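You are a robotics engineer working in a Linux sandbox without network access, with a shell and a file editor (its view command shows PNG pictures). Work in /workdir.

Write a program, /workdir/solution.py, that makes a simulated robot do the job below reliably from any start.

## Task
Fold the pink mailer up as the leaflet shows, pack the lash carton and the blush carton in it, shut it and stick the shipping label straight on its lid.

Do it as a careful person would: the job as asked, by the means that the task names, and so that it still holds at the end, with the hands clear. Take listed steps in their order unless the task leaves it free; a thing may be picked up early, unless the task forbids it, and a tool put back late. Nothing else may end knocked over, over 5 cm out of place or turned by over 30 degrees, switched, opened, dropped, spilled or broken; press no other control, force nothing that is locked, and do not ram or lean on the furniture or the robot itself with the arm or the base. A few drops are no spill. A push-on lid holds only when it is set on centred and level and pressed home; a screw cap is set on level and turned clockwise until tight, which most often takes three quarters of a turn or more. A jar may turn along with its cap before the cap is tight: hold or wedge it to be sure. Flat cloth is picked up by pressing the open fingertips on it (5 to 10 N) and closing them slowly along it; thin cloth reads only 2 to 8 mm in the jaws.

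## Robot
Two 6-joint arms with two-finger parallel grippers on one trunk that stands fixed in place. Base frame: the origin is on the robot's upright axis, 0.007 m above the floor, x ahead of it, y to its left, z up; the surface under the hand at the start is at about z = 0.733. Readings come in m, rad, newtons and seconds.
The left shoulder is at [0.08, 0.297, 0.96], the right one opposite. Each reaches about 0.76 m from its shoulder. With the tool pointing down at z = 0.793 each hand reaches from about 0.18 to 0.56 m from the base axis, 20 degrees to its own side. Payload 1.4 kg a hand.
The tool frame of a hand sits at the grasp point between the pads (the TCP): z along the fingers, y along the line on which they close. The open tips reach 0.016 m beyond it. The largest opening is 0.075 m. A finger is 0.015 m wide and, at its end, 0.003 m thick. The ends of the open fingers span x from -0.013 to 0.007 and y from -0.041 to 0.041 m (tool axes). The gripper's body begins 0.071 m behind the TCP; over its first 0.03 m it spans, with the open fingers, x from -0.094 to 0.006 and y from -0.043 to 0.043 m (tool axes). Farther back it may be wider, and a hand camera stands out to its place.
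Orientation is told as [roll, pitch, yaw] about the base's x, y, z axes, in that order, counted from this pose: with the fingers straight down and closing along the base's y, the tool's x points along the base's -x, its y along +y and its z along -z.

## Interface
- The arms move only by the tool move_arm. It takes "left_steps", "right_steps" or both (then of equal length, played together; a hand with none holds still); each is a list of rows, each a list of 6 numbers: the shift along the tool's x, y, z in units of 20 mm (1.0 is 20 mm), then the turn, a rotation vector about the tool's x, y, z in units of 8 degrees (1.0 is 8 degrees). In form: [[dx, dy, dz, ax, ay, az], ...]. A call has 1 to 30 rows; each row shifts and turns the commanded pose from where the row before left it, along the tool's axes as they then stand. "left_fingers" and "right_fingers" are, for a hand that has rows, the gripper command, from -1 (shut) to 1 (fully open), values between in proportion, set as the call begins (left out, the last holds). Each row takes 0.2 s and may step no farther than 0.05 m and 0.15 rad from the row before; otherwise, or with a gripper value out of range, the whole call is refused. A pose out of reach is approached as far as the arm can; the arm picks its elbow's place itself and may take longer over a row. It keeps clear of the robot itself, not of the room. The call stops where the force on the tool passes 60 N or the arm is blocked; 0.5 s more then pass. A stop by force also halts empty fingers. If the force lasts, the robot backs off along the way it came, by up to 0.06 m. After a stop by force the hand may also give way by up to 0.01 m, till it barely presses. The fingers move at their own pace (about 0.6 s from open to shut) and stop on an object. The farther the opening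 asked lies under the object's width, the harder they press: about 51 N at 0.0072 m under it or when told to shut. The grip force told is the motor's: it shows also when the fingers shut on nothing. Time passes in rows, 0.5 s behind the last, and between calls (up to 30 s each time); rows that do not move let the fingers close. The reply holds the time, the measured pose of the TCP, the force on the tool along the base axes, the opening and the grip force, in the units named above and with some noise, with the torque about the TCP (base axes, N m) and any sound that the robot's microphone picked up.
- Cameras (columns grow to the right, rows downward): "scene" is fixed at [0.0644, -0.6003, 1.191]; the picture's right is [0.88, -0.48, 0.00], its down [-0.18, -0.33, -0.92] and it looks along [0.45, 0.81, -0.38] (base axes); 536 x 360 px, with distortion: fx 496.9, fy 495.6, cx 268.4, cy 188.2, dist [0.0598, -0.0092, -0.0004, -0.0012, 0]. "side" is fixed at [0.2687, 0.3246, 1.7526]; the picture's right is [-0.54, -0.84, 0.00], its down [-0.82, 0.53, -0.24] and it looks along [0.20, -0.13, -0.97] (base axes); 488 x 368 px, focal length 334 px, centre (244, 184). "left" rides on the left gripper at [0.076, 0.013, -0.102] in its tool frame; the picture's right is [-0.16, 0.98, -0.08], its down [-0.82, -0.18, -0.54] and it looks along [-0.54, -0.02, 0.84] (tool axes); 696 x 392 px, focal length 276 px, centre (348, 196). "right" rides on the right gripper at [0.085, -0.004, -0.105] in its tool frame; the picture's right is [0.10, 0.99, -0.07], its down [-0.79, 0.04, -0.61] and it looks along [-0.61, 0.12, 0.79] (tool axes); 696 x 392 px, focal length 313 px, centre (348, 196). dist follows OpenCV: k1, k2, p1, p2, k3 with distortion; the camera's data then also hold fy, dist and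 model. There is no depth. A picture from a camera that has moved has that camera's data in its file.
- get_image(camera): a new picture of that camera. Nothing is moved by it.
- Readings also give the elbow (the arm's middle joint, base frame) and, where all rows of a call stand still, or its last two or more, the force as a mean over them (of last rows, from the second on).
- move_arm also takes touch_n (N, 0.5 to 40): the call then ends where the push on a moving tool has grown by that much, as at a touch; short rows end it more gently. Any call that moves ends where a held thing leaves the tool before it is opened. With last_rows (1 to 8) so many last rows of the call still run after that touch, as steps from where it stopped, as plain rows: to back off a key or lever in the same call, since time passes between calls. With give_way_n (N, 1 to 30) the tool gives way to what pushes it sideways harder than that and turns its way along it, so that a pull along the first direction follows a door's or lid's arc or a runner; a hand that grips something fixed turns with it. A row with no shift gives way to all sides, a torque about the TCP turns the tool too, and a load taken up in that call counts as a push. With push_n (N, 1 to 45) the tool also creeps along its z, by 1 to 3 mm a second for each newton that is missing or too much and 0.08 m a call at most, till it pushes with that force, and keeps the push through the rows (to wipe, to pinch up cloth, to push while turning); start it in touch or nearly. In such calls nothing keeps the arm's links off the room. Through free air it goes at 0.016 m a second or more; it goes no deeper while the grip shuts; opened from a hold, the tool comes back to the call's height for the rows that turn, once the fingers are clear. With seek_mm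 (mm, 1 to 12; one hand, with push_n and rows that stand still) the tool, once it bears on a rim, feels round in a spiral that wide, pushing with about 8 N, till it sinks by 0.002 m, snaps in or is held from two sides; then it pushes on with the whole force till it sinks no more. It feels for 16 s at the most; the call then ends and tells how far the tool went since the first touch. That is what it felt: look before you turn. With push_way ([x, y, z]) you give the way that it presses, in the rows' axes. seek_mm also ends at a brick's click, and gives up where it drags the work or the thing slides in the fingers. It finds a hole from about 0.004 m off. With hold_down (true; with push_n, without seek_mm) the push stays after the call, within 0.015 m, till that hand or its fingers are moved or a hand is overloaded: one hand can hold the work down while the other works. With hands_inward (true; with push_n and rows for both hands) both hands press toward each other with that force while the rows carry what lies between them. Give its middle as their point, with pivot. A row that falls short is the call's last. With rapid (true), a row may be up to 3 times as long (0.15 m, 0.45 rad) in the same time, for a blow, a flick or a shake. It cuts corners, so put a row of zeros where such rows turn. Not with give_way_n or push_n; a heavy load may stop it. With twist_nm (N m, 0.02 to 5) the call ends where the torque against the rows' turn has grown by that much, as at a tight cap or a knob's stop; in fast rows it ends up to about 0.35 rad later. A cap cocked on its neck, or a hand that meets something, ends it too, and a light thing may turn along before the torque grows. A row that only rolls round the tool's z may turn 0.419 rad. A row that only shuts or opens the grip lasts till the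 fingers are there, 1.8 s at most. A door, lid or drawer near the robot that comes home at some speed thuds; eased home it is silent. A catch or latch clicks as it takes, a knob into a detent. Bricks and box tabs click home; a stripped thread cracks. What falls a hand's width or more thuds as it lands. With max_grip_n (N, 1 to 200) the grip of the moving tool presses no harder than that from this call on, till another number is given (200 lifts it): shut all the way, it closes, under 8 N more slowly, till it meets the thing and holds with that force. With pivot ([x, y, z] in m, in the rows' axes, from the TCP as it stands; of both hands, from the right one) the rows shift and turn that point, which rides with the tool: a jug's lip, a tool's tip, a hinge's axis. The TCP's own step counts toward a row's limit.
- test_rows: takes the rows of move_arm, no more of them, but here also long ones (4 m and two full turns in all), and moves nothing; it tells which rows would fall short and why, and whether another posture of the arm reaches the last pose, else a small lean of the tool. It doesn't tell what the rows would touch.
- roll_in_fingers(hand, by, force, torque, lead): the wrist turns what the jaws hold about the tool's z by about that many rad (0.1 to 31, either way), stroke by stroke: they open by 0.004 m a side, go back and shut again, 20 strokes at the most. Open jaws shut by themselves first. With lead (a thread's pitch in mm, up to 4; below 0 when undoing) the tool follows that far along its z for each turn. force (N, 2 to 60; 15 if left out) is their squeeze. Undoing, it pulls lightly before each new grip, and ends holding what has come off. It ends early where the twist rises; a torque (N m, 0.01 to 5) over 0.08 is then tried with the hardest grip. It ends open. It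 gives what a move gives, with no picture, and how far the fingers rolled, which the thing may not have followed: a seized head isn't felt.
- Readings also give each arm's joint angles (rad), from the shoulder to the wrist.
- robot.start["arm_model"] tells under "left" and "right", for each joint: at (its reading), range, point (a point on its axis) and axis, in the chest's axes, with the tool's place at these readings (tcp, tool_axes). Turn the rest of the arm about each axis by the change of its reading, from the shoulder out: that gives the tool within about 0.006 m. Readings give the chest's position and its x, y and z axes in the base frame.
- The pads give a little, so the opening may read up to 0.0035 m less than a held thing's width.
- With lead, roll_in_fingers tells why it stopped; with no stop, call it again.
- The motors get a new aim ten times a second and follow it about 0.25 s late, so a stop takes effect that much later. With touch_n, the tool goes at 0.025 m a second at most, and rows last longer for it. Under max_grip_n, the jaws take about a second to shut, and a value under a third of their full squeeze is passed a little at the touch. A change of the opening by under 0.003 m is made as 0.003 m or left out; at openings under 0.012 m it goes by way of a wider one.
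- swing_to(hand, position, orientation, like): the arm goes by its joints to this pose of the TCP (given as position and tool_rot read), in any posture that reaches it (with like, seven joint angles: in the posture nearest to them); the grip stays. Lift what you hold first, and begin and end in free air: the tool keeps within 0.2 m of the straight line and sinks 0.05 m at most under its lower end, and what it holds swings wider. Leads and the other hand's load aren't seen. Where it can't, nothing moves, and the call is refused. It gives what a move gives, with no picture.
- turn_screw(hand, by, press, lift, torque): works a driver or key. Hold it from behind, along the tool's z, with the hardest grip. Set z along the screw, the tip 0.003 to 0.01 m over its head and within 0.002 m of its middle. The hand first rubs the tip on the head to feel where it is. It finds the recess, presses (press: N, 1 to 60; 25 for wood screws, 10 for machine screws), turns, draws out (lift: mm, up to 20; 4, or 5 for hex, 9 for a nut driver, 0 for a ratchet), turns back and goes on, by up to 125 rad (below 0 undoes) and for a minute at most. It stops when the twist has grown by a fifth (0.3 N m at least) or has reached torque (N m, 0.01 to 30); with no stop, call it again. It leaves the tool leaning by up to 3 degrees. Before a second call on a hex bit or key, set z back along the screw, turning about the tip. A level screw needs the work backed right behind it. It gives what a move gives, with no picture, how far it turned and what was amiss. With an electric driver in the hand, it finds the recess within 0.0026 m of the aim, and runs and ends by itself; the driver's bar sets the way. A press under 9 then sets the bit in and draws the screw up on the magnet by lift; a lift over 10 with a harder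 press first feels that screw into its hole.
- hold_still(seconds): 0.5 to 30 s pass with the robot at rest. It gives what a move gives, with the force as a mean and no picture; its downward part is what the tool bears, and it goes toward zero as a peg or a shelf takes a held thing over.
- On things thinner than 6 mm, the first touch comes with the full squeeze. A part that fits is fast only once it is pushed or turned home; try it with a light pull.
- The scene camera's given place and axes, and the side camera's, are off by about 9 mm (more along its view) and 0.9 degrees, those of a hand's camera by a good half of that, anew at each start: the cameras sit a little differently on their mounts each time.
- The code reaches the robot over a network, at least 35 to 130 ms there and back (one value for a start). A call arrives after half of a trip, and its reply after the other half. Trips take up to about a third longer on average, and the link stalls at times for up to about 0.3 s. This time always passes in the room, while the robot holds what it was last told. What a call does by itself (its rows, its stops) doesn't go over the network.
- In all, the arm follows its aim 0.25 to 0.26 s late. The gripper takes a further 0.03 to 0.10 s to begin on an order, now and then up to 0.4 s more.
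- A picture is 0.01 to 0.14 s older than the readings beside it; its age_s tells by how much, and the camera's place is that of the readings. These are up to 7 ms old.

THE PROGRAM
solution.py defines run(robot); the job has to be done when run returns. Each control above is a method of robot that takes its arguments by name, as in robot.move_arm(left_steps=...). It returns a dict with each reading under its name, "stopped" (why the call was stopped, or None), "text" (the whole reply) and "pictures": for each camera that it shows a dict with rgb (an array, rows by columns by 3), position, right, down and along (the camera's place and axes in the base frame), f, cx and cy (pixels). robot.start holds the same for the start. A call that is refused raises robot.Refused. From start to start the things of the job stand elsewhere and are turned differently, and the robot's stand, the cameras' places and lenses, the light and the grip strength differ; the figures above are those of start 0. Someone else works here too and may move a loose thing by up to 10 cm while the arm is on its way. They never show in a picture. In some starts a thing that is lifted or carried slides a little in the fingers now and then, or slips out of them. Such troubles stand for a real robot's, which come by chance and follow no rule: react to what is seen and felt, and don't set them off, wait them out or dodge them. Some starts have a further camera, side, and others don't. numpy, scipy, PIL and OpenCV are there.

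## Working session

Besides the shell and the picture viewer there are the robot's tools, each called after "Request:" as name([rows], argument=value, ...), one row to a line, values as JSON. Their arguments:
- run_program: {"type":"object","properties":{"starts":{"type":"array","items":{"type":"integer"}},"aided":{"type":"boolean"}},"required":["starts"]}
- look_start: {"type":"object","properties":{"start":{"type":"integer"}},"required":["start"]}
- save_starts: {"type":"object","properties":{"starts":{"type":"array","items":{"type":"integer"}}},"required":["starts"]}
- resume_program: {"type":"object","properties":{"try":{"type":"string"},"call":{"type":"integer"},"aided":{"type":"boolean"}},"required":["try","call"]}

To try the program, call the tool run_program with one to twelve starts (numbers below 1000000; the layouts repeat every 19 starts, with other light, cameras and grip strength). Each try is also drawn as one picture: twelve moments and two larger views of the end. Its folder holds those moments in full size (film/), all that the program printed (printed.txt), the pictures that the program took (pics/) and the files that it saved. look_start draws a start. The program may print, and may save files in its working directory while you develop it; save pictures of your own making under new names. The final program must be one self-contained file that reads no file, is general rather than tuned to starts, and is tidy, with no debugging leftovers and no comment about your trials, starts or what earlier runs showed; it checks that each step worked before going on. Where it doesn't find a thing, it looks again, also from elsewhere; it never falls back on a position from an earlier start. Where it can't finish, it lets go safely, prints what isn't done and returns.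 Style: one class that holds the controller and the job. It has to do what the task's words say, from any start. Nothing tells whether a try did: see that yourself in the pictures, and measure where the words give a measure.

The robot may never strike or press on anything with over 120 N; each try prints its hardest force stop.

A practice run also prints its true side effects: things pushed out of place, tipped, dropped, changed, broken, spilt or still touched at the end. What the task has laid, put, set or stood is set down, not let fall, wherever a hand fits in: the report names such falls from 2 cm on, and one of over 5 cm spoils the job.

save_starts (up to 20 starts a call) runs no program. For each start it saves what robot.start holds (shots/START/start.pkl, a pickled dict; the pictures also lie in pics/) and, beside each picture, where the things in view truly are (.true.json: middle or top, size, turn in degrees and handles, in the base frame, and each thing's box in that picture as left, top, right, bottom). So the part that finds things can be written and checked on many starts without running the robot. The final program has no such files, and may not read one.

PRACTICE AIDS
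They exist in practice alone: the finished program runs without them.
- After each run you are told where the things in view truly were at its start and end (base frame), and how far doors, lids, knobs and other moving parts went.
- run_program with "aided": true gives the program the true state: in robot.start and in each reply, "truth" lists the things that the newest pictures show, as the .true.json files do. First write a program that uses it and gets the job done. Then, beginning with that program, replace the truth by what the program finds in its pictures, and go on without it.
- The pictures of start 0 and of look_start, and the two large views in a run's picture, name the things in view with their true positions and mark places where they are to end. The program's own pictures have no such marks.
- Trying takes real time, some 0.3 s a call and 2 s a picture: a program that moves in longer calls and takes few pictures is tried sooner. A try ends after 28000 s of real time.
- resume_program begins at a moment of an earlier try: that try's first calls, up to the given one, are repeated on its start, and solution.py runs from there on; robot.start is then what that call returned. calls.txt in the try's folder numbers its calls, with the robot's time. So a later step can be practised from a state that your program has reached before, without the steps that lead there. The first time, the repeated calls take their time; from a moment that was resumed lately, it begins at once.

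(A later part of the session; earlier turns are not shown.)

```bash
cd /workdir; cat runs/111_start320/out.txt | W=200 ./y.sh; cat t60.py
```

```text
resumed /workdir/runs/110_start320/state_477_tuck.pkl
480 grip l[-2 0 4] w2.5 box[-2 1 0] 0 llw=99 l=-4 rlw=97
482 hold l[-4 -5 4] w2.5 box[-1 -7 0] 1 llw=99 l=-4
487 over l[-1 -4 2] w49.6 box[0 0 0] -5 llw=99 l=-4 rlw=97 tf=44 BENT{'l': 7}
488 45 l[1 -1 6] w49.6 box[9 29 0] -6 llw=99 l=44 rlw=97 tf=49 BENT{'l': 5}
489 86 l[0 -1 6] w49.6 box[12 42 0] -7 llw=99 l=78 rlw=97 tf=47
490 off l[1 -2 2] w49.6 box[13 48 0] -8 llw=99 l=41 rlw=97 tf=44
495 by r[0 -2 0] w31.9 box[0 0 0] 3 llw=99 l=41 rlw=97 tf=44 BENT{'l': 19}
498 in r[0 0 -1] w31.9 box[-4 0 0] 3 llw=98 l=40 rlw=97 tf=44
499 grip 31 -72 r[0 0 -2] w2.1 box[-5 11 9] 7 tilt7 llw=98 l=40 rlw=97 tf=57
500 85 r[-4 6 1] w2.1 l[1 3 8] w0.0 box[-8 3 3] 6 tilt2 llw=98 l=47 rlw=97 tf=84 BENT{'l': 18}
501 118 r[-6 2 1] w2.1 l[-1 3 8] w0.0 box[-7 3 5] 6 tilt3 llw=98 l=50 rlw=97 tf=107
504 off r[-4 0 -3] w23.9 box[-12 -6 0] 6 llw=98 l=41 rlw=97 tf=56 BENT{'l': 15}
507 by r[-1 0 0] w31.9 box[0 0 0] 3 llw=98 l=41 rlw=97 tf=56 BENT{'l': 17}
510 in r[0 0 -1] w31.9 box[0 0 0] 3 llw=98 l=40 rlw=97 tf=56
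511 grip 36 -75 r[-1 0 -1] w2.1 box[1 -1 2] 3 tilt1 llw=98 l=40 rlw=97 tf=63
512 85 r[-3 9 3] w2.1 l[0 3 10] w0.0 box[-3 2 0] 3 llw=98 l=43 rlw=97 tf=90 BENT{'l': 16}
513 118 r[-3 -5 -7] w2.1 l[0 1 8] w0.0 box[-1 5 4] 3 tilt2 llw=98 l=54 rlw=96 tf=102
516 off r[-5 1 -4] w23.9 box[-6 -4 0] 3 llw=98 l=41 rlw=97 tf=57 BENT{'l': 13}
521 by r[0 -2 -3] w31.9 box[0 0 0] 1 llw=98 l=41 rlw=97 tf=57 BENT{'l': 15}
523 in r[1 0 0] w31.9 box[-7 0 0] 1 llw=98 l=40 rlw=97 tf=57
524 grip 36 -67 r[0 1 0] w2.1 box[-6 0 2] 1 tilt1 llw=98 l=40 rlw=97 tf=64
525 85 r[-1 6 0] w2.1 l[2 1 9] w0.0 box[-12 4 0] 1 llw=98 l=46 rlw=97 tf=85 BENT{'l': 14}
526 118 r[0 -1 -7] w2.1 l[1 1 8] w0.0 box[-10 6 1] 3 tilt1 llw=98 l=52 rlw=94 tf=103
529 off r[-2 -1 -6] w23.9 box[-13 -6 0] 2 llw=98 l=41 rlw=95 tf=58 BENT{'l': 12}
533 by r[0 0 -1] w31.9 box[0 0 0] 3 llw=98 l=41 rlw=95 tf=58 BENT{'l': 15}
537 in r[0 0 0] w31.9 box[-2 0 0] 3 llw=98 l=40 rlw=95 tf=58
538 grip 42 -70 r[-1 1 -1] w2.1 box[0 0 2] 3 tilt1 llw=98 l=40 rlw=95 tf=64
539 85 r[-1 9 1] w2.1 l[3 5 7] w0.0 box[-2 4 1] 3 tilt1 llw=98 l=44 rlw=95 tf=89 BENT{'l': 14}
540 118 r[-1 -6 -9] w2.1 l[4 5 7] w0.0 box[1 9 6] 3 tilt4 llw=98 l=56 rlw=102 tf=99
543 off r[0 1 -4] w24.1 box[-4 -2 0] 3 llw=98 l=41 rlw=97 tf=58 BENT{'l': 12}
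546 by r[-1 0 0] w32.1 box[0 0 0] 4 llw=98 l=41 rlw=97 tf=58 BENT{'l': 15}
550 in r[-1 -1 -1] w32.1 box[-4 0 0] 4 llw=98 l=40 rlw=97 tf=58
551 grip 36 -72 r[-1 0 -2] w2.1 box[-2 -1 1] 4 tilt1 llw=98 l=41 rlw=97 tf=63
552 85 r[-3 8 4] w2.1 l[4 7 5] w0.0 box[-5 3 1] 3 tilt1 llw=98 l=42 rlw=97 tf=90 BENT{'l': 14}
553 118 r[-3 -4 -6] w2.1 l[2 7 5] w0.0 box[-2 5 5] 3 tilt3 llw=98 l=54 rlw=97 tf=102
555 56 r[-1 -1 0] w2.3 l[3 8 7] w0.0 box[-2 5 5] 3 tilt3 llw=98 l=59 rlw=96 tf=104 BENT{'l': 10}
556 68 r[-3 0 15] w2.5 l[3 6 17] w0.0 box[-6 5 7] 4 tilt6 llw=98 l=59 rlw=96 tf=105 BENT{'l': 9}
559 eased r[-6 2 17] w2.5 l[2 5 13] w0.0 box[-8 2 4] 3 tilt3 llw=98 l=59 rlw=97 tf=105
560 out r[-4 -1 0] w8.7 l[1 0 5] w0.0 box[3 -5 0] 7 llw=98 l=63 rlw=97
561 free l[2 2 1] w0.0 box[6 -28 0] 9 llw=98 l=43 rlw=97 tf=60 BENT{'l': 10}
562 shut l[2 2 11] w0.0 box[6 -36 0] 10 llw=98 l=84 rlw=97 BENT{'l': 4}
564 off l[2 1 -2] w0.0 box[8 -40 0] 10 llw=98 l=51 rlw=97 tf=60 BENT{'l': 4}
565 end box[8 -40 0] 10 llw=98 l=51 rlw=97 tf=60
import sys,glob,cv2,numpy as np
def sheet(run,cam,sel,name,cols=3,sc=.6):
    fs=sorted(glob.glob(f'runs/{run}/pics/*_{cam}.png'))[sel]; F=[]
    for f in fs:
        im=cv2.resize(cv2.imread(f),None,fx=sc,fy=sc,interpolation=cv2.INTER_AREA); cv2.putText(im,f.split('/')[-1],(3,14),0,.45,(0,255,0)); F.append(im)
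    F+=[F[0]*0]*(-len(F)%cols); cv2.imwrite(name,np.vstack([np.hstack(F[i:i+cols]) for i in range(0,len(F),cols)]))
if __name__=='__main__':
    a=sys.argv; sheet(a[1],a[2],eval('np.s_['+a[3]+']'),a[4] if len(a)>4 else 'v/a.png')
```

```bash
cd /workdir && python3 - <<'E'
s=open('dev/e33.py').read()
s=s.replace("level_pose(470,130,self.table,-105*DEG)","level_pose(440,130,self.table,-98*DEG)")
s=s.replace("slant(35,-15),(-1,0,0),press","slant(30,25),(-1,0,0),press")
s=s.replace("        if not j.robot.rep: self.look('right')\n","        self.move(right=[by(46,112,f=5)]*2,left=[on(46,6)]); status(j,'hard','right','left')\n        if not j.robot.rep: self.look('right')\n")
s=s.replace("by(56,112,f=3)],left=[on(58,3)","by(56,112,f=5)],left=[on(58,6)").replace("by(67,108,f=2.5)],left=[on(68,3)","by(67,108,f=4.5)],left=[on(68,6)")
s=s.replace("((31,-72),(36,-75),(36,-67),(42,-70),(36,-72))","((31,-76),(26,-74),(36,-70),(42,-72),(22,-70),(31,-72))").replace("(r,x)!=(36,-72)","(r,x)!=(31,-72)")
s=s.replace("status(j,f'grip {r} {x}','right')","status(j,f'grip {r} {x}','right'); A=true_angles(j.robot.T); dprint('    at',carry(invert(gauge(j)@true_box(j.robot.T)@folded({**j.angles,'lid':A['lid'],'tuck':A['tuck']})['tuck']),j.tip('right')[:3,3])-[0,229.2,0])")
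open('dev/e33.py','w').write(s)
E
./build.sh dev/e33.py; python3 t60.py 111_start320 right -6: v/a.png
```

```text
(no output)
```

View /workdir/v/a.png

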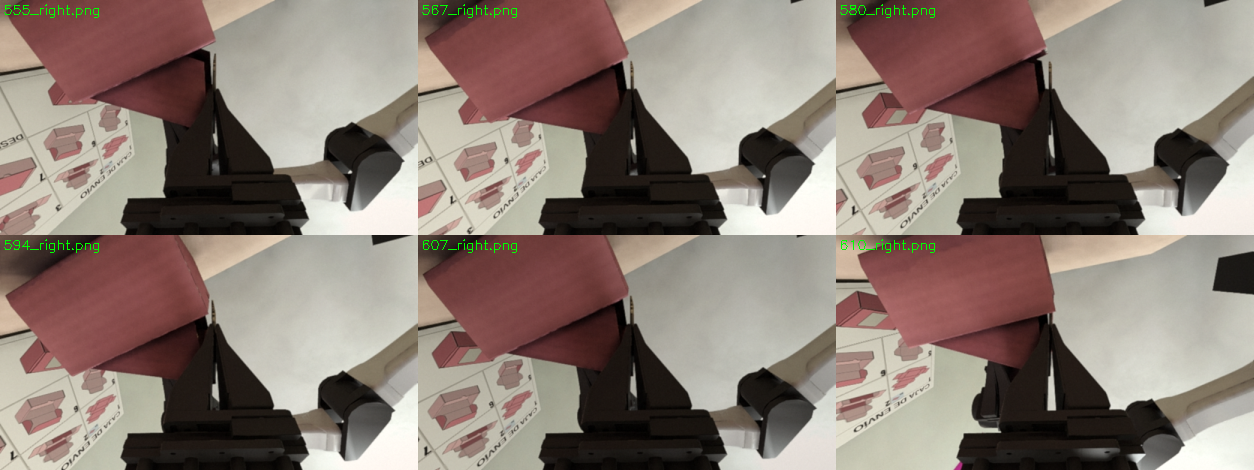

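Request:
resume_program(try="110_start320", call=477, aided=true)

```text
start 320: the program ran to its end; ended at 750 s after 60 calls; force stops 0; side effects: order box flap is still touched; picture: runs/112_start320/film.png
truly, at the start (base frame, m): pink mailer middle [0.403, 0.027, 0.748], turned -72.0 degrees; lash carton middle [0.348, 0.333, 0.755], turned 87.0 degrees; pink mailer inside top [0.407, 0.028, 0.749], turned -72.0 degrees; blush carton middle [0.651, 0.378, 0.755], turned -75.0 degrees; shipping label middle [0.575, -0.238, 0.821], turned -74.0 degrees; pink mailer left front ear middle [0.283, 0.113, 0.748], turned to -0.0 degrees (shut 90.0, open 0.0); pink mailer left inner wall middle [0.34, 0.216, 0.748], turned to 0.0 degrees (shut 90.0, open 0.0); pink mailer left wall top middle [0.351, 0.183, 0.748], turned to 0.0 degrees (shut 90.0, open 0.0); pink mailer left outer wall middle [0.362, 0.15, 0.748], turned to -0.0 degrees (shut 90.0, open 0.0); pink mailer left back ear middle [0.447, 0.168, 0.748], turned to 0.0 degrees (shut 90.0, open 0.0); pink mailer front wall middle [0.32, -0.001, 0.748], turned to 0.0 degrees (shut 90.0, open 0.0); pink mailer back wall middle [0.487, 0.055, 0.748], turned to -0.0 degrees (shut 90.0, open 0.0); pink mailer left lid wing middle [0.534, 0.187, 0.748], turned to 0.0 degrees (shut 90.0, open 0.0); pink mailer right inner wall middle [0.466, -0.162, 0.748], turned to 0.0 degrees (shut 90.0, open 0.0); pink mailer right front ear middle [0.359, -0.114, 0.748], turned to -0.0 degrees (shut 90.0, open 0.0); pink mailer right wall top middle [0.455, -0.13, 0.748], turned to 0.0 degrees (shut 90.0, open 0.0)
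truly, at the end (base frame, m): pink mailer middle [0.665, 0.067, 0.77], turned -99.0 degrees; lash carton middle [0.694, 0.034, 0.766], turned -99.0 degrees; pink mailer inside top [0.669, 0.066, 0.77], turned -99.0 degrees; blush carton middle [0.703, 0.114, 0.768], turned 171.0 degrees; shipping label middle [0.575, -0.238, 0.821], turned -74.0 degrees; pink mailer lid middle [0.737, 0.055, 0.86], turned to 29.7 degrees (shut 90.0, open 0.0); pink mailer left lid wing middle [0.727, 0.142, 0.858], turned to 98.4 degrees (shut 90.0, open 0.0); pink mailer tuck flap middle [0.704, 0.061, 0.916], turned to 81.1 degrees (shut 90.0, open 0.0); pink mailer front wall middle [0.626, 0.073, 0.821], turned to 90.5 degrees (shut 90.0, open 0.0); pink mailer left wall top middle [0.705, 0.157, 0.828], turned to 85.9 degrees (shut 90.0, open 0.0); pink mailer left inner wall middle [0.692, 0.155, 0.8], turned to 93.4 degrees (shut 90.0, open 0.0); pink mailer back wall middle [0.729, 0.057, 0.776], turned to 88.8 degrees (shut 90.0, open 0.0); pink mailer left outer wall middle [0.693, 0.162, 0.799], turned to 89.6 degrees (shut 90.0, open 0.0); pink mailer right wall top middle [0.674, -0.031, 0.828], turned to 86.2 degrees (shut 90.0, open 0.0); pink mailer right outer wall middle [0.661, -0.032, 0.799], turned to 89.6 degrees (shut 90.0, open 0.0); pink mailer right lid wing middle [0.7, -0.024, 0.858], turned to 97.1 degrees (shut 90.0, open 0.0)
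truly, parts that move: pink mailer left front ear turns from 90 (shut) to 0 (open) degrees: -0 at the start, -0 to 89.5 on the way, 89.5 at the end; pink mailer left inner wall turns from 90 (shut) to 0 (open) degrees: 0 at the start, 0 to 93.4 on the way, 93.4 at the end; pink mailer left wall top turns from 90 (shut) to 0 (open) degrees: 0 at the start, 0 to 86 on the way, 85.9 at the end; pink mailer left outer wall turns from 90 (shut) to 0 (open) degrees: -0 at the start, -0 to 89.6 on the way, 89.6 at the end; pink mailer left back ear turns from 90 (shut) to 0 (open) degrees: 0 at the start, 0 to 89.5 on the way, 89.5 at the end; pink mailer front wall turns from 90 (shut) to 0 (open) degrees: 0 at the start, 0 to 90.6 on the way, 90.5 at the end; pink mailer back wall turns from 90 (shut) to 0 (open) degrees: -0 at the start, -0 to 91.2 on the way, 88.8 at the end; pink mailer left lid wing turns from 90 (shut) to 0 (open) degrees: 0 at the start, 0 to 98.6 on the way, 98.4 at the end
```

```bash
cd /workdir; cat runs/112_start320/out.txt | H='lbe|lfe|rbe|rfe|liw|low|lwt|riw|row|rwt|bw|fw|llw' W=200 ./y.sh | grep -vE " (by|off) "
```

```text
resumed /workdir/runs/110_start320/state_477_tuck.pkl
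480 grip l[-1 0 5] w2.5 box[-2 2 0] 0 l=-4 rlw=97
482 hold l[-3 -5 5] w2.5 box[0 -7 0] 1 l=-4
487 over l[-1 -2 3] w49.6 box[0 0 0] 0 l=-4 rlw=97 tf=44 BENT{'l': 3}
488 45 l[2 0 7] w49.6 box[3 30 0] -1 l=43 rlw=97 tf=48
489 86 l[2 -4 4] w49.6 box[4 60 0] -3 l=73 rlw=97 tf=49
496 in r[-1 0 0] w31.9 box[2 119 0] -4 l=64 rlw=97 tf=45
497 grip 31 -76 r[0 0 -2] w0.0 box[2 119 0] -4 l=64 rlw=97 tf=45
 at [149.6 38.4 -53.7]
498 85 r[-3 15 5] w0.0 l[-3 -30 -17] w0.0 box[3 120 0] -3 l=38 rlw=97 tf=44
499 118 r[-6 27 18] w0.0 l[-3 -30 -17] w0.0 box[3 120 0] -3 l=38 rlw=97 tf=44
500 hard r[-9 39 34] w0.0 l[-6 -65 -38] w0.0 box[3 120 0] -3 l=38 rlw=97 tf=44
512 in r[2 -3 -16] w31.9 box[-1 22 27] 0 tilt29 l=34 rlw=97 tf=52
513 grip 26 -74 r[1 -3 -14] w0.0 box[-1 22 27] 0 tilt29 l=34 rlw=97 tf=52
 at [68. 61.6 46.8]
514 85 r[2 9 -4] w0.0 l[3 -23 -8] w0.0 box[-1 19 20] 0 tilt21 l=37 rlw=97 tf=87 BENT{'l': 16}
515 118 r[-3 25 8] w0.0 l[3 -26 -11] w0.0 box[-1 19 19] 0 tilt20 l=36 rlw=97 tf=89
516 hard r[-5 37 24] w0.0 l[2 -55 -41] w0.0 box[-3 24 0] -2 l=33 rlw=97 tf=116 BENT{'l': 12}
528 in r[3 -10 -7] w31.9 box[0 3 27] 0 tilt29 l=32 rlw=97 tf=66 BENT{'r': 6}
529 grip 36 -70 r[3 -9 -8] w0.0 box[0 3 27] 0 tilt29 l=32 rlw=97 tf=66 BENT{'r': 6}
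 at [71.5 59.2 43.4]
530 85 r[0 3 0] w0.0 l[1 -27 -19] w0.0 box[1 1 17] 1 tilt18 l=33 rlw=97 BENT{'r': 5, 'l': 27}
531 118 r[-3 15 11] w0.0 l[3 -28 -22] w0.0 box[1 1 17] 1 tilt18 l=32 rlw=97
532 hard r[-5 27 25] w0.0 l[2 -45 -37] w0.0 box[0 0 8] 1 tilt9 l=37 rlw=97 tf=116 BENT{'l': 22}
command:495 <move:532 <experiment:2077 RuntimeError("the left hand can't reach [742. 63. 844.]")
```

```bash
cd /workdir && python3 - <<'E'
s=open('dev/e33.py').read()
a=s.index("    def apex("); b=s.index("    for r,x in")
s=s[:a]+'''    L=self.angles['lid']
    def apex(lid,up=0,press=0):
        return self.near('left',carry(self.panel('tuck',lid=lid),(-10,250,0))+[0,20,up],slant(35,0),(-1,0,0),(0,0,-press))
    self.move(fingers={'left':40},speed=200,left=[self.near('left',(-170,10,220),slant(35,10),(-1,0,0)),apex(L,45)]); status(j,'over','left'); snap(j,'L')
    self.move(speed=100,left=[apex(L,3),apex(L+12,0,2),apex(25,0,2),apex(45,0,1.5)]); status(j,45,'left')
    self.move(speed=100,left=[apex(67,0,1.5),apex(80,0,1.5)]); status(j,86,'left'); snap(j,'L')
    self.move(left=[apex(50,0),apex(45,40)]); status(j,'off','left')
'''+s[b:]
s=s.replace("level_pose(440,130,self.table,-98*DEG)","level_pose(465,130,self.table,-102*DEG)")
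s=s.replace("self.grip('right');","self.grip_card('right','tuck');")
open('dev/e33.py','w').write(s)
E
./build.sh dev/e33.py
```

```text
(no output)
```

Request:
resume_program(try="110_start320", call=477, aided=true)

```text
start 320: the program ran to its end; ended at 705 s after 22 calls; force stops 0; side effects: none; picture: runs/113_start320/film.png
truly, at the start (base frame, m): pink mailer middle [0.403, 0.027, 0.748], turned -72.0 degrees; lash carton middle [0.348, 0.333, 0.755], turned 87.0 degrees; pink mailer inside top [0.407, 0.028, 0.749], turned -72.0 degrees; blush carton middle [0.651, 0.378, 0.755], turned -75.0 degrees; shipping label middle [0.575, -0.238, 0.821], turned -74.0 degrees; pink mailer left front ear middle [0.283, 0.113, 0.748], turned to -0.0 degrees (shut 90.0, open 0.0); pink mailer left inner wall middle [0.34, 0.216, 0.748], turned to 0.0 degrees (shut 90.0, open 0.0); pink mailer left wall top middle [0.351, 0.183, 0.748], turned to 0.0 degrees (shut 90.0, open 0.0); pink mailer left outer wall middle [0.362, 0.15, 0.748], turned to -0.0 degrees (shut 90.0, open 0.0); pink mailer left back ear middle [0.447, 0.168, 0.748], turned to 0.0 degrees (shut 90.0, open 0.0); pink mailer front wall middle [0.32, -0.001, 0.748], turned to 0.0 degrees (shut 90.0, open 0.0); pink mailer back wall middle [0.487, 0.055, 0.748], turned to -0.0 degrees (shut 90.0, open 0.0); pink mailer left lid wing middle [0.534, 0.187, 0.748], turned to 0.0 degrees (shut 90.0, open 0.0); pink mailer right inner wall middle [0.466, -0.162, 0.748], turned to 0.0 degrees (shut 90.0, open 0.0); pink mailer right front ear middle [0.359, -0.114, 0.748], turned to -0.0 degrees (shut 90.0, open 0.0); pink mailer right wall top middle [0.455, -0.13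, 0.748], turned to 0.0 degrees (shut 90.0, open 0.0)
truly, at the end (base frame, m): pink mailer middle [0.448, 0.137, 0.748], turned -105.0 degrees; lash carton middle [0.443, 0.11, 0.758], turned -106.0 degrees; pink mailer inside top [0.452, 0.136, 0.749], turned -105.0 degrees; blush carton middle [0.462, 0.184, 0.758], turned 165.0 degrees; shipping label middle [0.575, -0.238, 0.821], turned -74.0 degrees; pink mailer lid middle [0.465, 0.132, 0.851], turned to 41.5 degrees (shut 90.0, open 0.0); pink mailer right lid wing middle [0.426, 0.056, 0.836], turned to 97.1 degrees (shut 90.0, open 0.0); pink mailer back wall middle [0.502, 0.122, 0.779], turned to 91.0 degrees (shut 90.0, open 0.0); pink mailer right wall top middle [0.422, 0.045, 0.811], turned to 86.2 degrees (shut 90.0, open 0.0); pink mailer left lid wing middle [0.471, 0.217, 0.836], turned to 98.5 degrees (shut 90.0, open 0.0); pink mailer tuck flap middle [0.403, 0.15, 0.893], turned to 44.2 degrees (shut 90.0, open 0.0); pink mailer left wall top middle [0.473, 0.229, 0.811], turned to 86.0 degrees (shut 90.0, open 0.0); pink mailer right inner wall middle [0.423, 0.049, 0.78], turned to 93.1 degrees (shut 90.0, open 0.0); pink mailer right outer wall middle [0.422, 0.042, 0.78], turned to 89.6 degrees (shut 90.0, open 0.0); pink mailer left inner wall middle [0.472, 0.225, 0.78], turned to 93.4 degrees (shut 90.0, open 0.0); pink mailer left outer wall middle [0.474, 0.232, 0.78], turned to 89.6 degrees (shut 90.0, open 0.0)
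truly, parts that move: pink mailer left front ear turns from 90 (shut) to 0 (open) degrees: -0 at the start, -0 to 89.5 on the way, 89.5 at the end; pink mailer left inner wall turns from 90 (shut) to 0 (open) degrees: 0 at the start, 0 to 93.4 on the way, 93.4 at the end; pink mailer left wall top turns from 90 (shut) to 0 (open) degrees: 0 at the start, 0 to 86 on the way, 86 at the end; pink mailer left outer wall turns from 90 (shut) to 0 (open) degrees: -0 at the start, -0 to 89.6 on the way, 89.6 at the end; pink mailer left back ear turns from 90 (shut) to 0 (open) degrees: 0 at the start, 0 to 0 on the way, 0 at the end; pink mailer front wall turns from 90 (shut) to 0 (open) degrees: 0 at the start, 0 to 90.6 on the way, 90.4 at the end; pink mailer back wall turns from 90 (shut) to 0 (open) degrees: -0 at the start, -0 to 91.2 on the way, 91 at the end; pink mailer left lid wing turns from 90 (shut) to 0 (open) degrees: 0 at the start, 0 to 98.6 on the way, 98.5 at the end
```

```bash
cd /workdir; cat runs/113_start320/out.txt | H='lbe|lfe|rbe|rfe|liw|low|lwt|riw|row|rwt|bw|fw|llw' W=200 ./y.sh | grep -vE " (by|off) "
```

```text
resumed /workdir/runs/110_start320/state_477_tuck.pkl
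480 grip l[-2 0 4] w2.5 box[-2 1 0] 0 l=-4 rlw=97
482 hold l[-4 -6 4] w2.5 box[0 -7 0] 0 l=-4
487 over l[0 -3 3] w39.5 box[0 0 0] 0 l=-4 rlw=97 tf=44 BENT{'l': 9}
488 45 l[0 3 1] w39.5 box[-1 -2 0] 0 l=46 rlw=97 tf=50 BENT{'l': 8}
489 86 l[0 -1 6] w39.5 box[-1 -2 0] 0 l=83 rlw=97 tf=44
497 in r[1 -1 0] w31.9 box[-1 0 0] -1 l=43 rlw=97 tf=44
require:109 <grip_card:1230 <experiment:2080 RuntimeError('the right hand missed the tuck')
```

```bash
cd /workdir && python3 - <<'E'
s=open('dev/e33.py').read()
s=s.replace("((31,-76),(26,-74),(36,-70),(42,-72),(22,-70),(31,-72))","((26,-72),(36,-68),(42,-71),(20,-70),(30,-63),(31,-71))").replace("(r,x)!=(31,-72)","(r,x)!=(31,-71)")
open('dev/e33.py','w').write(s)
E
./build.sh dev/e33.py
```

```text
(no output)
```

Request:
resume_program(try="110_start320", call=477, aided=true)

```text
start 320: the program ran to its end; ended at 704 s after 21 calls; force stops 0; side effects: none; picture: runs/114_start320/film.png
truly, at the start (base frame, m): pink mailer middle [0.403, 0.027, 0.748], turned -72.0 degrees; lash carton middle [0.348, 0.333, 0.755], turned 87.0 degrees; pink mailer inside top [0.407, 0.028, 0.749], turned -72.0 degrees; blush carton middle [0.651, 0.378, 0.755], turned -75.0 degrees; shipping label middle [0.575, -0.238, 0.821], turned -74.0 degrees; pink mailer left front ear middle [0.283, 0.113, 0.748], turned to -0.0 degrees (shut 90.0, open 0.0); pink mailer left inner wall middle [0.34, 0.216, 0.748], turned to 0.0 degrees (shut 90.0, open 0.0); pink mailer left wall top middle [0.351, 0.183, 0.748], turned to 0.0 degrees (shut 90.0, open 0.0); pink mailer left outer wall middle [0.362, 0.15, 0.748], turned to -0.0 degrees (shut 90.0, open 0.0); pink mailer left back ear middle [0.447, 0.168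, 0.748], turned to 0.0 degrees (shut 90.0, open 0.0); pink mailer front wall middle [0.32, -0.001, 0.748], turned to 0.0 degrees (shut 90.0, open 0.0); pink mailer back wall middle [0.487, 0.055, 0.748], turned to -0.0 degrees (shut 90.0, open 0.0); pink mailer left lid wing middle [0.534, 0.187, 0.748], turned to 0.0 degrees (shut 90.0, open 0.0); pink mailer right inner wall middle [0.466, -0.162, 0.748], turned to 0.0 degrees (shut 90.0, open 0.0); pink mailer right front ear middle [0.359, -0.114, 0.748], turned to -0.0 degrees (shut 90.0, open 0.0); pink mailer right wall top middle [0.455, -0.13, 0.748], turned to 0.0 degrees (shut 90.0, open 0.0)
truly, at the end (base frame, m): pink mailer middle [0.447, 0.143, 0.748], turned -104.0 degrees; lash carton middle [0.444, 0.116, 0.758], turned -104.0 degrees; pink mailer inside top [0.451, 0.142, 0.749], turned -104.0 degrees; blush carton middle [0.46, 0.191, 0.758], turned 167.0 degrees; shipping label middle [0.575, -0.238, 0.821], turned -74.0 degrees; pink mailer lid middle [0.465, 0.139, 0.851], turned to 41.6 degrees (shut 90.0, open 0.0); pink mailer right lid wing middle [0.429, 0.061, 0.836], turned to 97.2 degrees (shut 90.0, open 0.0); pink mailer right wall top middle [0.425, 0.051, 0.811], turned to 86.2 degrees (shut 90.0, open 0.0); pink mailer back wall middle [0.502, 0.13, 0.779], turned to 90.9 degrees (shut 90.0, open 0.0); pink mailer left lid wing middle [0.469, 0.224, 0.836], turned to 98.5 degrees (shut 90.0, open 0.0); pink mailer tuck flap middle [0.402, 0.154, 0.893], turned to 44.1 degrees (shut 90.0, open 0.0); pink mailer left wall top middle [0.47, 0.236, 0.811], turned to 86.0 degrees (shut 90.0, open 0.0); pink mailer right inner wall middle [0.426, 0.054, 0.78], turned to 93.1 degrees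 (shut 90.0, open 0.0); pink mailer right outer wall middle [0.424, 0.047, 0.78], turned to 89.6 degrees (shut 90.0, open 0.0); pink mailer left inner wall middle [0.469, 0.232, 0.78], turned to 93.4 degrees (shut 90.0, open 0.0); pink mailer left outer wall middle [0.471, 0.239, 0.78], turned to 89.6 degrees (shut 90.0, open 0.0)
truly, parts that move: pink mailer left front ear turns from 90 (shut) to 0 (open) degrees: -0 at the start, -0 to 89.5 on the way, 89.5 at the end; pink mailer left inner wall turns from 90 (shut) to 0 (open) degrees: 0 at the start, 0 to 93.4 on the way, 93.4 at the end; pink mailer left wall top turns from 90 (shut) to 0 (open) degrees: 0 at the start, 0 to 86 on the way, 86 at the end; pink mailer left outer wall turns from 90 (shut) to 0 (open) degrees: -0 at the start, -0 to 89.6 on the way, 89.6 at the end; pink mailer left back ear turns from 90 (shut) to 0 (open) degrees: 0 at the start, 0 to 0 on the way, 0 at the end; pink mailer front wall turns from 90 (shut) to 0 (open) degrees: 0 at the start, 0 to 90.8 on the way, 90.6 at the end; pink mailer back wall turns from 90 (shut) to 0 (open) degrees: -0 at the start, -0 to 91.2 on the way, 90.9 at the end; pink mailer left lid wing turns from 90 (shut) to 0 (open) degrees: 0 at the start, 0 to 98.6 on the way, 98.5 at the end
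```

```bash
cd /workdir; cat runs/114_start320/out.txt | H='lbe|lfe|rbe|rfe|liw|low|lwt|riw|row|rwt|bw|fw|llw' W=200 ./y.sh | grep -vE " (by|off|in) " | tail -n +7
```

```text
require:109 <grip_card:1230 <experiment:2080 RuntimeError('the right hand missed the tuck')
```

```bash
cd /workdir && tail -4 runs/114_start320/out.txt | W=200 ./y.sh; tail -3 runs/114_start320/calls.txt | cut -c1-200; ls runs/114_start320/film | tail -4; python3 - <<'E'
import pickle
L=pickle.load(open('/workdir/runs/114_start320/log.pkl','rb'))
for n,k,r,s in L[-3:]: print(n,r.get('right_gripper_width'),r.get('right_finger_force'),r.get('right_joint angles'))
E
```

```text
490 off l[0 -2 -1] w39.5 box[0 -4 0] 0 llw=99 l=43 rlw=97 tf=44
494 by r[0 0 1] w31.9 box[0 0 0] -1 llw=99 l=43 rlw=97 tf=44
496 in r[0 0 -1] w31.9 box[-7 2 0] -1 llw=98 l=42 rlw=97 tf=44
require:109 <grip_card:1230 <experiment:2080 RuntimeError('the right hand missed the tuck')
496 701.9 s move_arm
497 702.7 s move_arm
498 703.9 s move_arm
08_696s.png
09_696s.png
10_704s.png
11_704s.png
move_arm 0.0319 0.1 [0.443, 0.867, 0.0, 1.778, -0.66, 0.262, 1.063]
move_arm 0.0319 0.0 [0.443, 0.869, 0.0, 1.763, -0.639, 0.274, 1.049]
move_arm 0.0 40.6 [0.443, 0.869, 0.0, 1.77, -0.661, 0.278, 1.061]
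```

View /workdir/runs/114_start320/film.png

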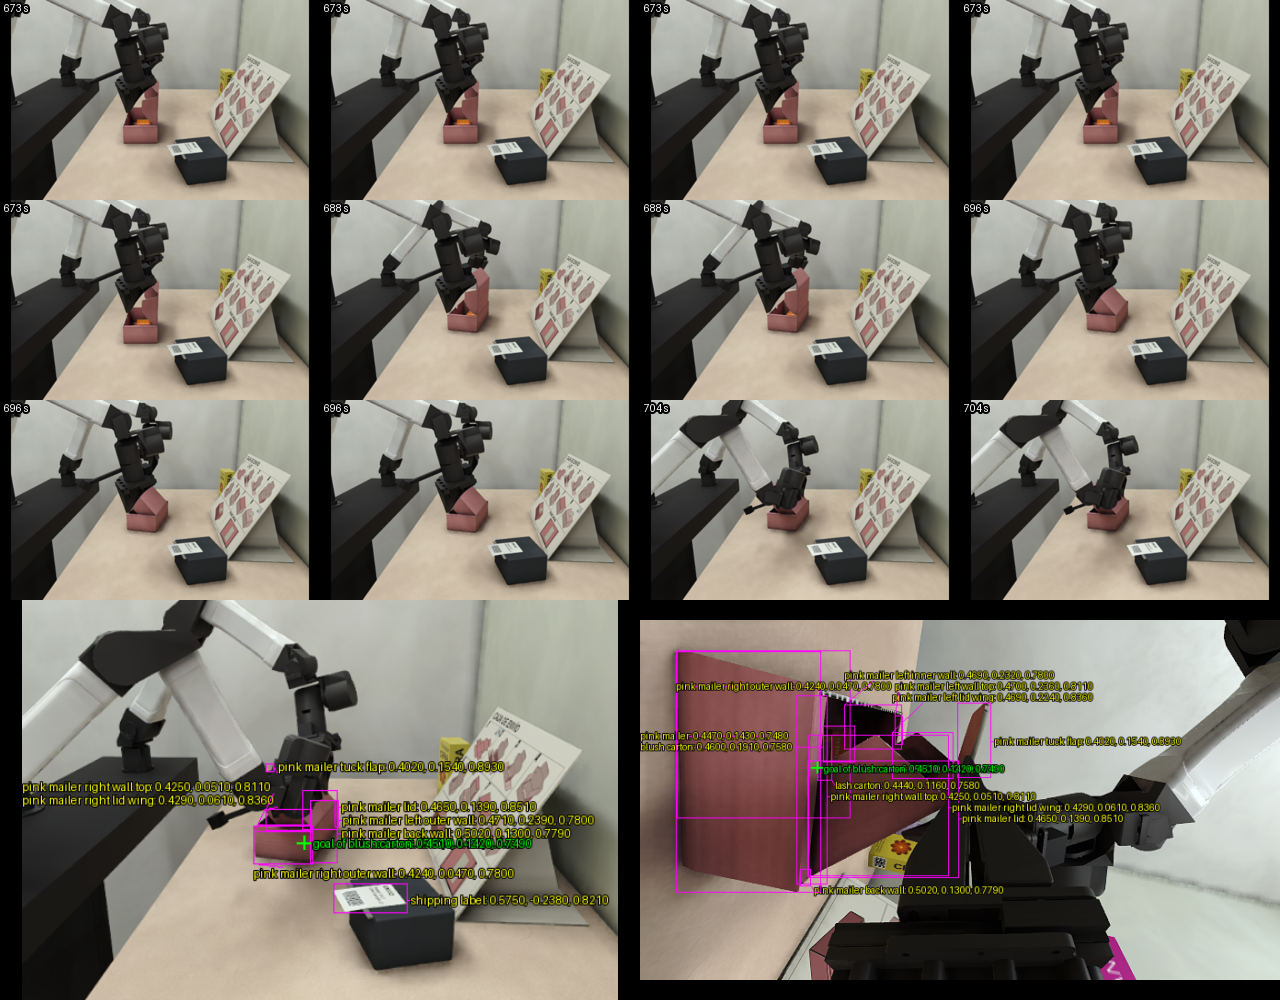

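```bash
cd /workdir && python3 - <<'E'
s=open('dev/e33.py').read()
s=s.replace("((26,-72),(36,-68),(42,-71),(20,-70),(30,-63),(31,-71))","((26,-69),(36,-69),(42,-68),(20,-69),(30,-63),(31,-69))").replace("(r,x)!=(31,-71)","(r,x)!=(31,-69)")
s=s.replace("self.grip_card('right','tuck');","self.grip('right');").replace("{'right':32,'left':0}","{'right':20,'left':0}").replace("105-L-T","97-L-T")
s=s.replace("        self.move(right=[by(46,85","        if self.opening('right')<1: continue\n        self.move(right=[by(46,85")
open('dev/e33.py','w').write(s)
E
./build.sh dev/e33.py
```

```text
(no output)
```

Request:
resume_program(try="110_start320", call=477, aided=true)

```text
start 320: the program ran to its end; ended at 791 s after 96 calls; force stops 0; side effects: none; picture: runs/115_start320/film.png
truly, at the start (base frame, m): pink mailer middle [0.403, 0.027, 0.748], turned -72.0 degrees; lash carton middle [0.348, 0.333, 0.755], turned 87.0 degrees; pink mailer inside top [0.407, 0.028, 0.749], turned -72.0 degrees; blush carton middle [0.651, 0.378, 0.755], turned -75.0 degrees; shipping label middle [0.575, -0.238, 0.821], turned -74.0 degrees; pink mailer left front ear middle [0.283, 0.113, 0.748], turned to -0.0 degrees (shut 90.0, open 0.0); pink mailer left inner wall middle [0.34, 0.216, 0.748], turned to 0.0 degrees (shut 90.0, open 0.0); pink mailer left wall top middle [0.351, 0.183, 0.748], turned to 0.0 degrees (shut 90.0, open 0.0); pink mailer left outer wall middle [0.362, 0.15, 0.748], turned to -0.0 degrees (shut 90.0, open 0.0); pink mailer left back ear middle [0.447, 0.168, 0.748], turned to 0.0 degrees (shut 90.0, open 0.0); pink mailer front wall middle [0.32, -0.001, 0.748], turned to 0.0 degrees (shut 90.0, open 0.0);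 pink mailer back wall middle [0.487, 0.055, 0.748], turned to -0.0 degrees (shut 90.0, open 0.0); pink mailer left lid wing middle [0.534, 0.187, 0.748], turned to 0.0 degrees (shut 90.0, open 0.0); pink mailer right inner wall middle [0.466, -0.162, 0.748], turned to 0.0 degrees (shut 90.0, open 0.0); pink mailer right front ear middle [0.359, -0.114, 0.748], turned to -0.0 degrees (shut 90.0, open 0.0); pink mailer right wall top middle [0.455, -0.13, 0.748], turned to 0.0 degrees (shut 90.0, open 0.0)
truly, at the end (base frame, m): pink mailer middle [0.333, 0.151, 0.748], turned -69.0 degrees; lash carton middle [0.341, 0.12, 0.758], turned -62.0 degrees; pink mailer inside top [0.337, 0.153, 0.749], turned -69.0 degrees; blush carton middle [0.299, 0.205, 0.758], turned -160.0 degrees; shipping label middle [0.575, -0.238, 0.821], turned -74.0 degrees; pink mailer lid middle [0.347, 0.156, 0.847], turned to 47.3 degrees (shut 90.0, open 0.0); pink mailer right wall top middle [0.367, 0.062, 0.811], turned to 86.2 degrees (shut 90.0, open 0.0); pink mailer right lid wing middle [0.362, 0.072, 0.83], turned to 97.3 degrees (shut 90.0, open 0.0); pink mailer right outer wall middle [0.368, 0.059, 0.78], turned to 89.6 degrees (shut 90.0, open 0.0); pink mailer right inner wall middle [0.365, 0.066, 0.78], turned to 93.1 degrees (shut 90.0, open 0.0); pink mailer tuck flap middle [0.283, 0.132, 0.877], turned to 56.5 degrees (shut 90.0, open 0.0); pink mailer left lid wing middle [0.303, 0.229, 0.83], turned to 98.2 degrees (shut 90.0, open 0.0); pink mailer back wall middle [0.386, 0.171, 0.779], turned to 90.9 degrees (shut 90.0, open 0.0); pink mailer left wall top middle [0.3, 0.24, 0.811], turned to 85.9 degrees (shut 90.0, open 0.0); pink mailer front wall middle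 [0.281, 0.131, 0.779], turned to 90.5 degrees (shut 90.0, open 0.0); pink mailer left inner wall middle [0.301, 0.237, 0.78], turned to 93.4 degrees (shut 90.0, open 0.0)
truly, parts that move: pink mailer left front ear turns from 90 (shut) to 0 (open) degrees: -0 at the start, -0 to 89.5 on the way, 89.5 at the end; pink mailer left inner wall turns from 90 (shut) to 0 (open) degrees: 0 at the start, 0 to 93.4 on the way, 93.4 at the end; pink mailer left wall top turns from 90 (shut) to 0 (open) degrees: 0 at the start, 0 to 86 on the way, 85.9 at the end; pink mailer left outer wall turns from 90 (shut) to 0 (open) degrees: -0 at the start, -0 to 89.6 on the way, 89.6 at the end; pink mailer left back ear turns from 90 (shut) to 0 (open) degrees: 0 at the start, 0 to 0 on the way, 0 at the end; pink mailer front wall turns from 90 (shut) to 0 (open) degrees: 0 at the start, 0 to 90.7 on the way, 90.5 at the end; pink mailer back wall turns from 90 (shut) to 0 (open) degrees: -0 at the start, -0 to 91.2 on the way, 90.9 at the end; pink mailer left lid wing turns from 90 (shut) to 0 (open) degrees: 0 at the start, 0 to 98.6 on the way, 98.2 at the end
```

```bash
cd /workdir; cat runs/115_start320/out.txt | H='lbe|lfe|rbe|rfe|liw|low|lwt|riw|row|rwt|bw|fw|llw' W=200 ./y.sh | grep -vE " (by|off|in|85) " | tail -n +7
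```

```text
499 grip 26 -69 r[0 0 -1] w1.7 box[-9 1 1] -2 tilt1 l=43 rlw=97 tf=51
 at [79.8 24.1 0.5]
501 118 r[1 4 4] w1.5 l[-2 6 3] w0.0 box[-12 5 0] 0 l=46 rlw=97 tf=108
504 hard r[-8 30 32] w0.0 l[-11 -27 -12] w0.0 box[-5 -47 0] 35 l=28 rlw=93 tf=52
517 grip 36 -69 r[-1 -1 -1] w0.6 box[8 15 11] 43 tilt7 l=36 rlw=87 tf=57
 at [55. 51.8 -0.5]
525 grip 42 -68 r[-1 -1 0] w0.9 box[1 4 6] 36 tilt3 l=38 rlw=87 tf=60
 at [66.3 45.4 2.7]
535 grip 20 -69 r[1 -1 0] w2.3 box[2 7 5] 35 tilt3 l=42 rlw=88 tf=54
 at [66.4 23.4 0.9]
537 118 r[-5 -10 22] w2.7 l[3 19 20] w0.0 box[43 14 43] 21 tilt26 l=48 rlw=88 tf=97
538 hard r[-5 -11 20] w2.7 l[2 20 21] w0.0 box[42 14 43] 21 tilt26 l=48 rlw=88 tf=97
551 grip 30 -63 r[-12 4 -24] w0.0 box[-28 -3 0] 1 l=38 rlw=105 tf=57 BENT{'r': 16}
 at [76.9 29.8 27.2]
561 grip 31 -69 r[-14 3 -27] w0.0 box[-25 0 0] -2 l=39 rlw=101 tf=57 BENT{'r': 16}
 at [80.1 28.7 26.3]
562 56 r[-22 25 18] w0.0 l[-13 -22 -11] w0.0 box[-34 -46 0] 1 l=43 rlw=97 tf=57 BENT{'r': 15}
563 68 r[-21 26 18] w0.0 l[-13 -20 -7] w0.0 box[-34 -46 0] 1 l=45 rlw=97 tf=57
566 eased r[-16 4 -4] w0.0 l[-13 -20 -7] w0.0 box[-34 -46 0] 1 l=44 rlw=97 tf=57
567 out r[-12 -5 -14] w10.1 l[-13 -20 -7] w0.0 box[-34 -46 0] 1 l=44 rlw=97 tf=57
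568 free l[1 0 1] w0.0 box[-33 -45 0] 0 l=43 rlw=97 tf=57
569 shut l[-6 -6 11] w0.0 box[-34 -55 0] -1 l=79 rlw=97 tf=56
572 end box[-25 -50 0] -1 l=47 rlw=97 tf=56
```

```bash
cd /workdir
grep -n "def on_top" -A4 src/g_label.py; python3 - <<'E'
import re
s=open('/workdir/src/f_lid.py').read()
a=s.index("    def shut_lid(")
s=s[:a]+'''    def lower_lid(self):
        """Pushes the lid down with its tuck flap outside, so that it stays half shut."""
        def point(lid, up=0, press=0):
            place = carry(self.panel("tuck", lid=lid), (-10, 250, 0)) + [0, 20, up]
            return self.near("left", place, slant(35, 0), (-1, 0, 0), (0, 0, -press))

        lid = self.angles["lid"]
        self.move(fingers={"left": 40}, speed=200, left=[self.over_tray("left"), point(lid, 45)]); status(self, "over", "left")
        self.move(speed=100, left=[point(lid, 3)] + [point(angle, 0, 1.8) for angle in np.linspace(lid + 12, 80, 5)]); status(self, 80, "left")
        self.move(left=[point(50), point(45, 40)]); status(self, "off", "left")

    def tuck_in(self):
        """Bends the tuck flap in by its edge with the back of a left finger, which then pinches the front wall.

        The right hand backs the mailer meanwhile.
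        """
        def horn(y, z, pitch, push=(0, 0, 0), width=16):
            return self.near("left", (-4, y, z), slant(pitch, 90) + [0.3, 0, 0], (-1, 0, 0), push, (0, -width / 2, 0))

        def behind(x=30, y=64.5, z=31, push=0):
            return self.near("right", (x, y, z), slant(52, 0), push=(0, -push, 0), at=(0, y, 55))

        def bend(*steps):
            paths = {"left": [], "right": []}
            for lid, tuck, pitch, force in steps:
                edge = carry(self.panel("tuck", lid=lid, tuck=tuck), (0, 286, 0))
                push = force * unit([0, 56.5, 57] - edge)
                paths["left"].append(horn(edge[1] - 5.5, edge[2] - 20, pitch, push))
                paths["right"].append(behind(push=0.9 * push[1]))
            self.move(speed=60, **paths); status(self, f"bend {steps[-1]}", "left", "right"); snap(self, "L", 1.5)

        lid, tuck = self.angles["lid"], self.angles["tuck"]
        _, y, z = carry(self.panel("tuck"), (0, 286, 0))
        self.move(fingers={"left": 16, "right": 52}, speed=200, left=[horn(y - 24, z + 25, 0)] * 2 + [horn(y - 22, z - 20, -8)],
                  right=[behind(-130, 74, 120), behind(10, 74, 50), behind()])
        self.settle(*SIDE); status(self, "behind", *SIDE); snap(self, "L f", 1.2)
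        bend((lid, tuck, -8, 0), (lid, tuck + 12, -8, 1.2), (lid / 2 + 21, 78, -6, 2.2))
        bend((41, 92, -3, 3), (40, 104, 0, 3.8), (41, 114, 4, 5.5), (43, 114, 6, 5.5))
        bend((49, 114, 12, 5.5), (57, 114, 18, 5.5))
        self.move(fingers={"left": 0}, squeeze=12, left=[horn(-54, 49, 18, width=width) for width in (10, 3, 3, 3)], right=[behind()]); status(self, "pinch", *SIDE); snap(self, "L", 1.5)
        require(1 < self.opening("left") < 10, "the finger did not get behind the front wall")
        self.move(speed=200, right=[behind(10, 80, 50), behind(-30, 80, 110), self.on_lid(45, 0, 20)]); status(self, "above", *SIDE)
        self.move(speed=60, right=[self.on_lid(55, 2), self.on_lid(66, 6), self.on_lid(66, 6)]); status(self, "in", *SIDE); snap(self, "L f", 1.2)
        self.move(fingers={"left": 12}, speed=60, left=[horn(y, z, 20, width=12) for y, z in ((-54, 49), (-54, 49), (-58, 66), (-70, 90))], right=[self.on_lid(67, 4)]); status(self, "out", *SIDE)
        self.move(speed=60, left=[self.shifted("left", (-30, -20, 10))], right=[self.on_lid(91, 8)]); status(self, "shut", *SIDE)

    def on_lid(self, lid, press=0, gap=0):
        """The path point at which the right hand's fingertips press the lid down."""
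        frame = self.panel("lid", lid=lid)
        return self.near("right", carry(frame, (-15, 178, -gap)), slant(45, 0), push=press * unit(frame[:3, 2] - [0, 0, 0.4]))

    def press_lid(self):
        """Presses the lid home and holds it there until its crease has set."""
        self.move(speed=100, right=[self.on_lid(91, 14)] * 2)
        self.wait(7); status(self, "held", "right")
        self.move(right=[self.on_lid(91), self.on_lid(91, 0, 70)]); status(self, "off", "right")
'''
s=s.replace('''self.near(hand, (-170, 10, 220), slant(35, 10), (-1, 0, 0)), self.near''','''self.over_tray(hand), self.near''')
s=s.replace('''    def turn_wing(''','''    def over_tray(self, hand):
        """A path point from which the hand can come down on the open lid."""
        return self.near(hand, (-170, 10, 220), slant(35, 10), (-1, 0, 0))

    def turn_wing(''')
s=s.replace('''self.move(speed=200, right=[behind(10, 80, 50)''','''self.move(fingers={"right": 0}, speed=200, right=[behind(10, 80, 50)''')
open('/workdir/src/f_lid.py','w').write(s)
s=open('/workdir/src/h_job.py').read()
a=s.index("    def shut("); b=s.index("    def stick_label")
s=s[:a]+'''    def shut(self):
        if self.angles["lid"] < 30:
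            self.lower_lid()
            self.locate(SIDE, {"lid": 43, "tuck": self.angles["tuck"]})
        if self.angles["lid"] < 66:
            self.tuck_in()
        else:
            self.move(fingers={"right": 0}, right=[self.on_lid(self.angles["lid"], 0, gap) for gap in (50, 0)])
        self.press_lid()
        self.angles["tuck"] = 90
        self.locate(SIDE, {"lid": 90})
        require(self.angles["lid"] > 84, "the lid is not home")

'''+s[b:]
open('/workdir/src/h_job.py','w').write(s)
E
./m.sh tuck n=9 nokeep=1 fails=1 | H='lbe|lfe|rbe|rfe|liw|low|lwt|riw|row|rwt|bw|fw|llw|rlw' W=260 ./y.sh
```

```text
9:    def on_top(self, x, y, up, press=0):
10-        return self.near("left", (x, y, LID_TOP + up), slant(25, 0), (-1, 0, 0), (0, 0, -press))
11-
12-    def take_label(self):
13-        """Pinches the label's free end and peels it off the feeder; gives its frame on the lid and the grasp's rake."""
1 over l[1 0 0] w40.0 l=-3 tf=47 | 
2 80 l[0 1 2] w40.0 l=85 tf=46 | L.tip>tuck:3 L.tip>lid:2
3 off l[2 -1 -2] w40.0 l=46 tf=46 | L.tip>lid:2 L.tip>tuck:1
5 seen 0% l=46 tf=46 | 
8 behind l[1 0 1] w16.0 r[0 1 0] w52.0 box[-36 1 0] -2 l=46 tf=45 | R.cam>lid:0 R.cam>right_wing:2 R.tip>back:0
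9 bend (np.float64(43.78891194287756), 78, -6, 2.2) l[3 -5 2] w15.8 r[0 1 0] w52.0 box[-37 2 0] -2 l=46 tf=74 | R.tip>back:2 R.cam>right_wing:1 L.fing>tuck:3
10 bend (43, 114, 6, 5.5) l[5 6 3] w15.6 r[-1 2 0] w52.1 box[-36 2 0] 0 l=42 tf=115 | R.tip>back:4 L.fing>tuck:6 R.cam>right_wing:2 R.fing>back:1
11 bend (57, 114, 18, 5.5) l[5 13 23] w16.1 r[-1 2 0] w52.0 box[-36 3 0] 0 l=42 tf=113 | R.tip>back:2 R.fing>back:3 L.fing>tuck:6 R.cam>right_wing:3 GHOST:7 R.fin>back:3 L.pad>front:12 R.slider>right_outer:1
12 pinch l[5 3 16] w0.0 r[0 3 -1] w52.0 box[-35 4 0] 0 l=42 tf=95 | L.pad>front:12 R.tip>back:1 R.fing>back:1 L.fing>tuck:2 R.slider>right_outer:1 L.tip>front:3 L.fin>tuck:2 R.cam>right_wing:1
Trouble while shutting the lid: the finger did not get behind the front wall.
TROUBLE tuck_in:1586 <shut:1901 the finger did not get behind the front wall
troubled:2083 <attempt:1956 <experiment:2116 Exception('too many')
took 3 s
```

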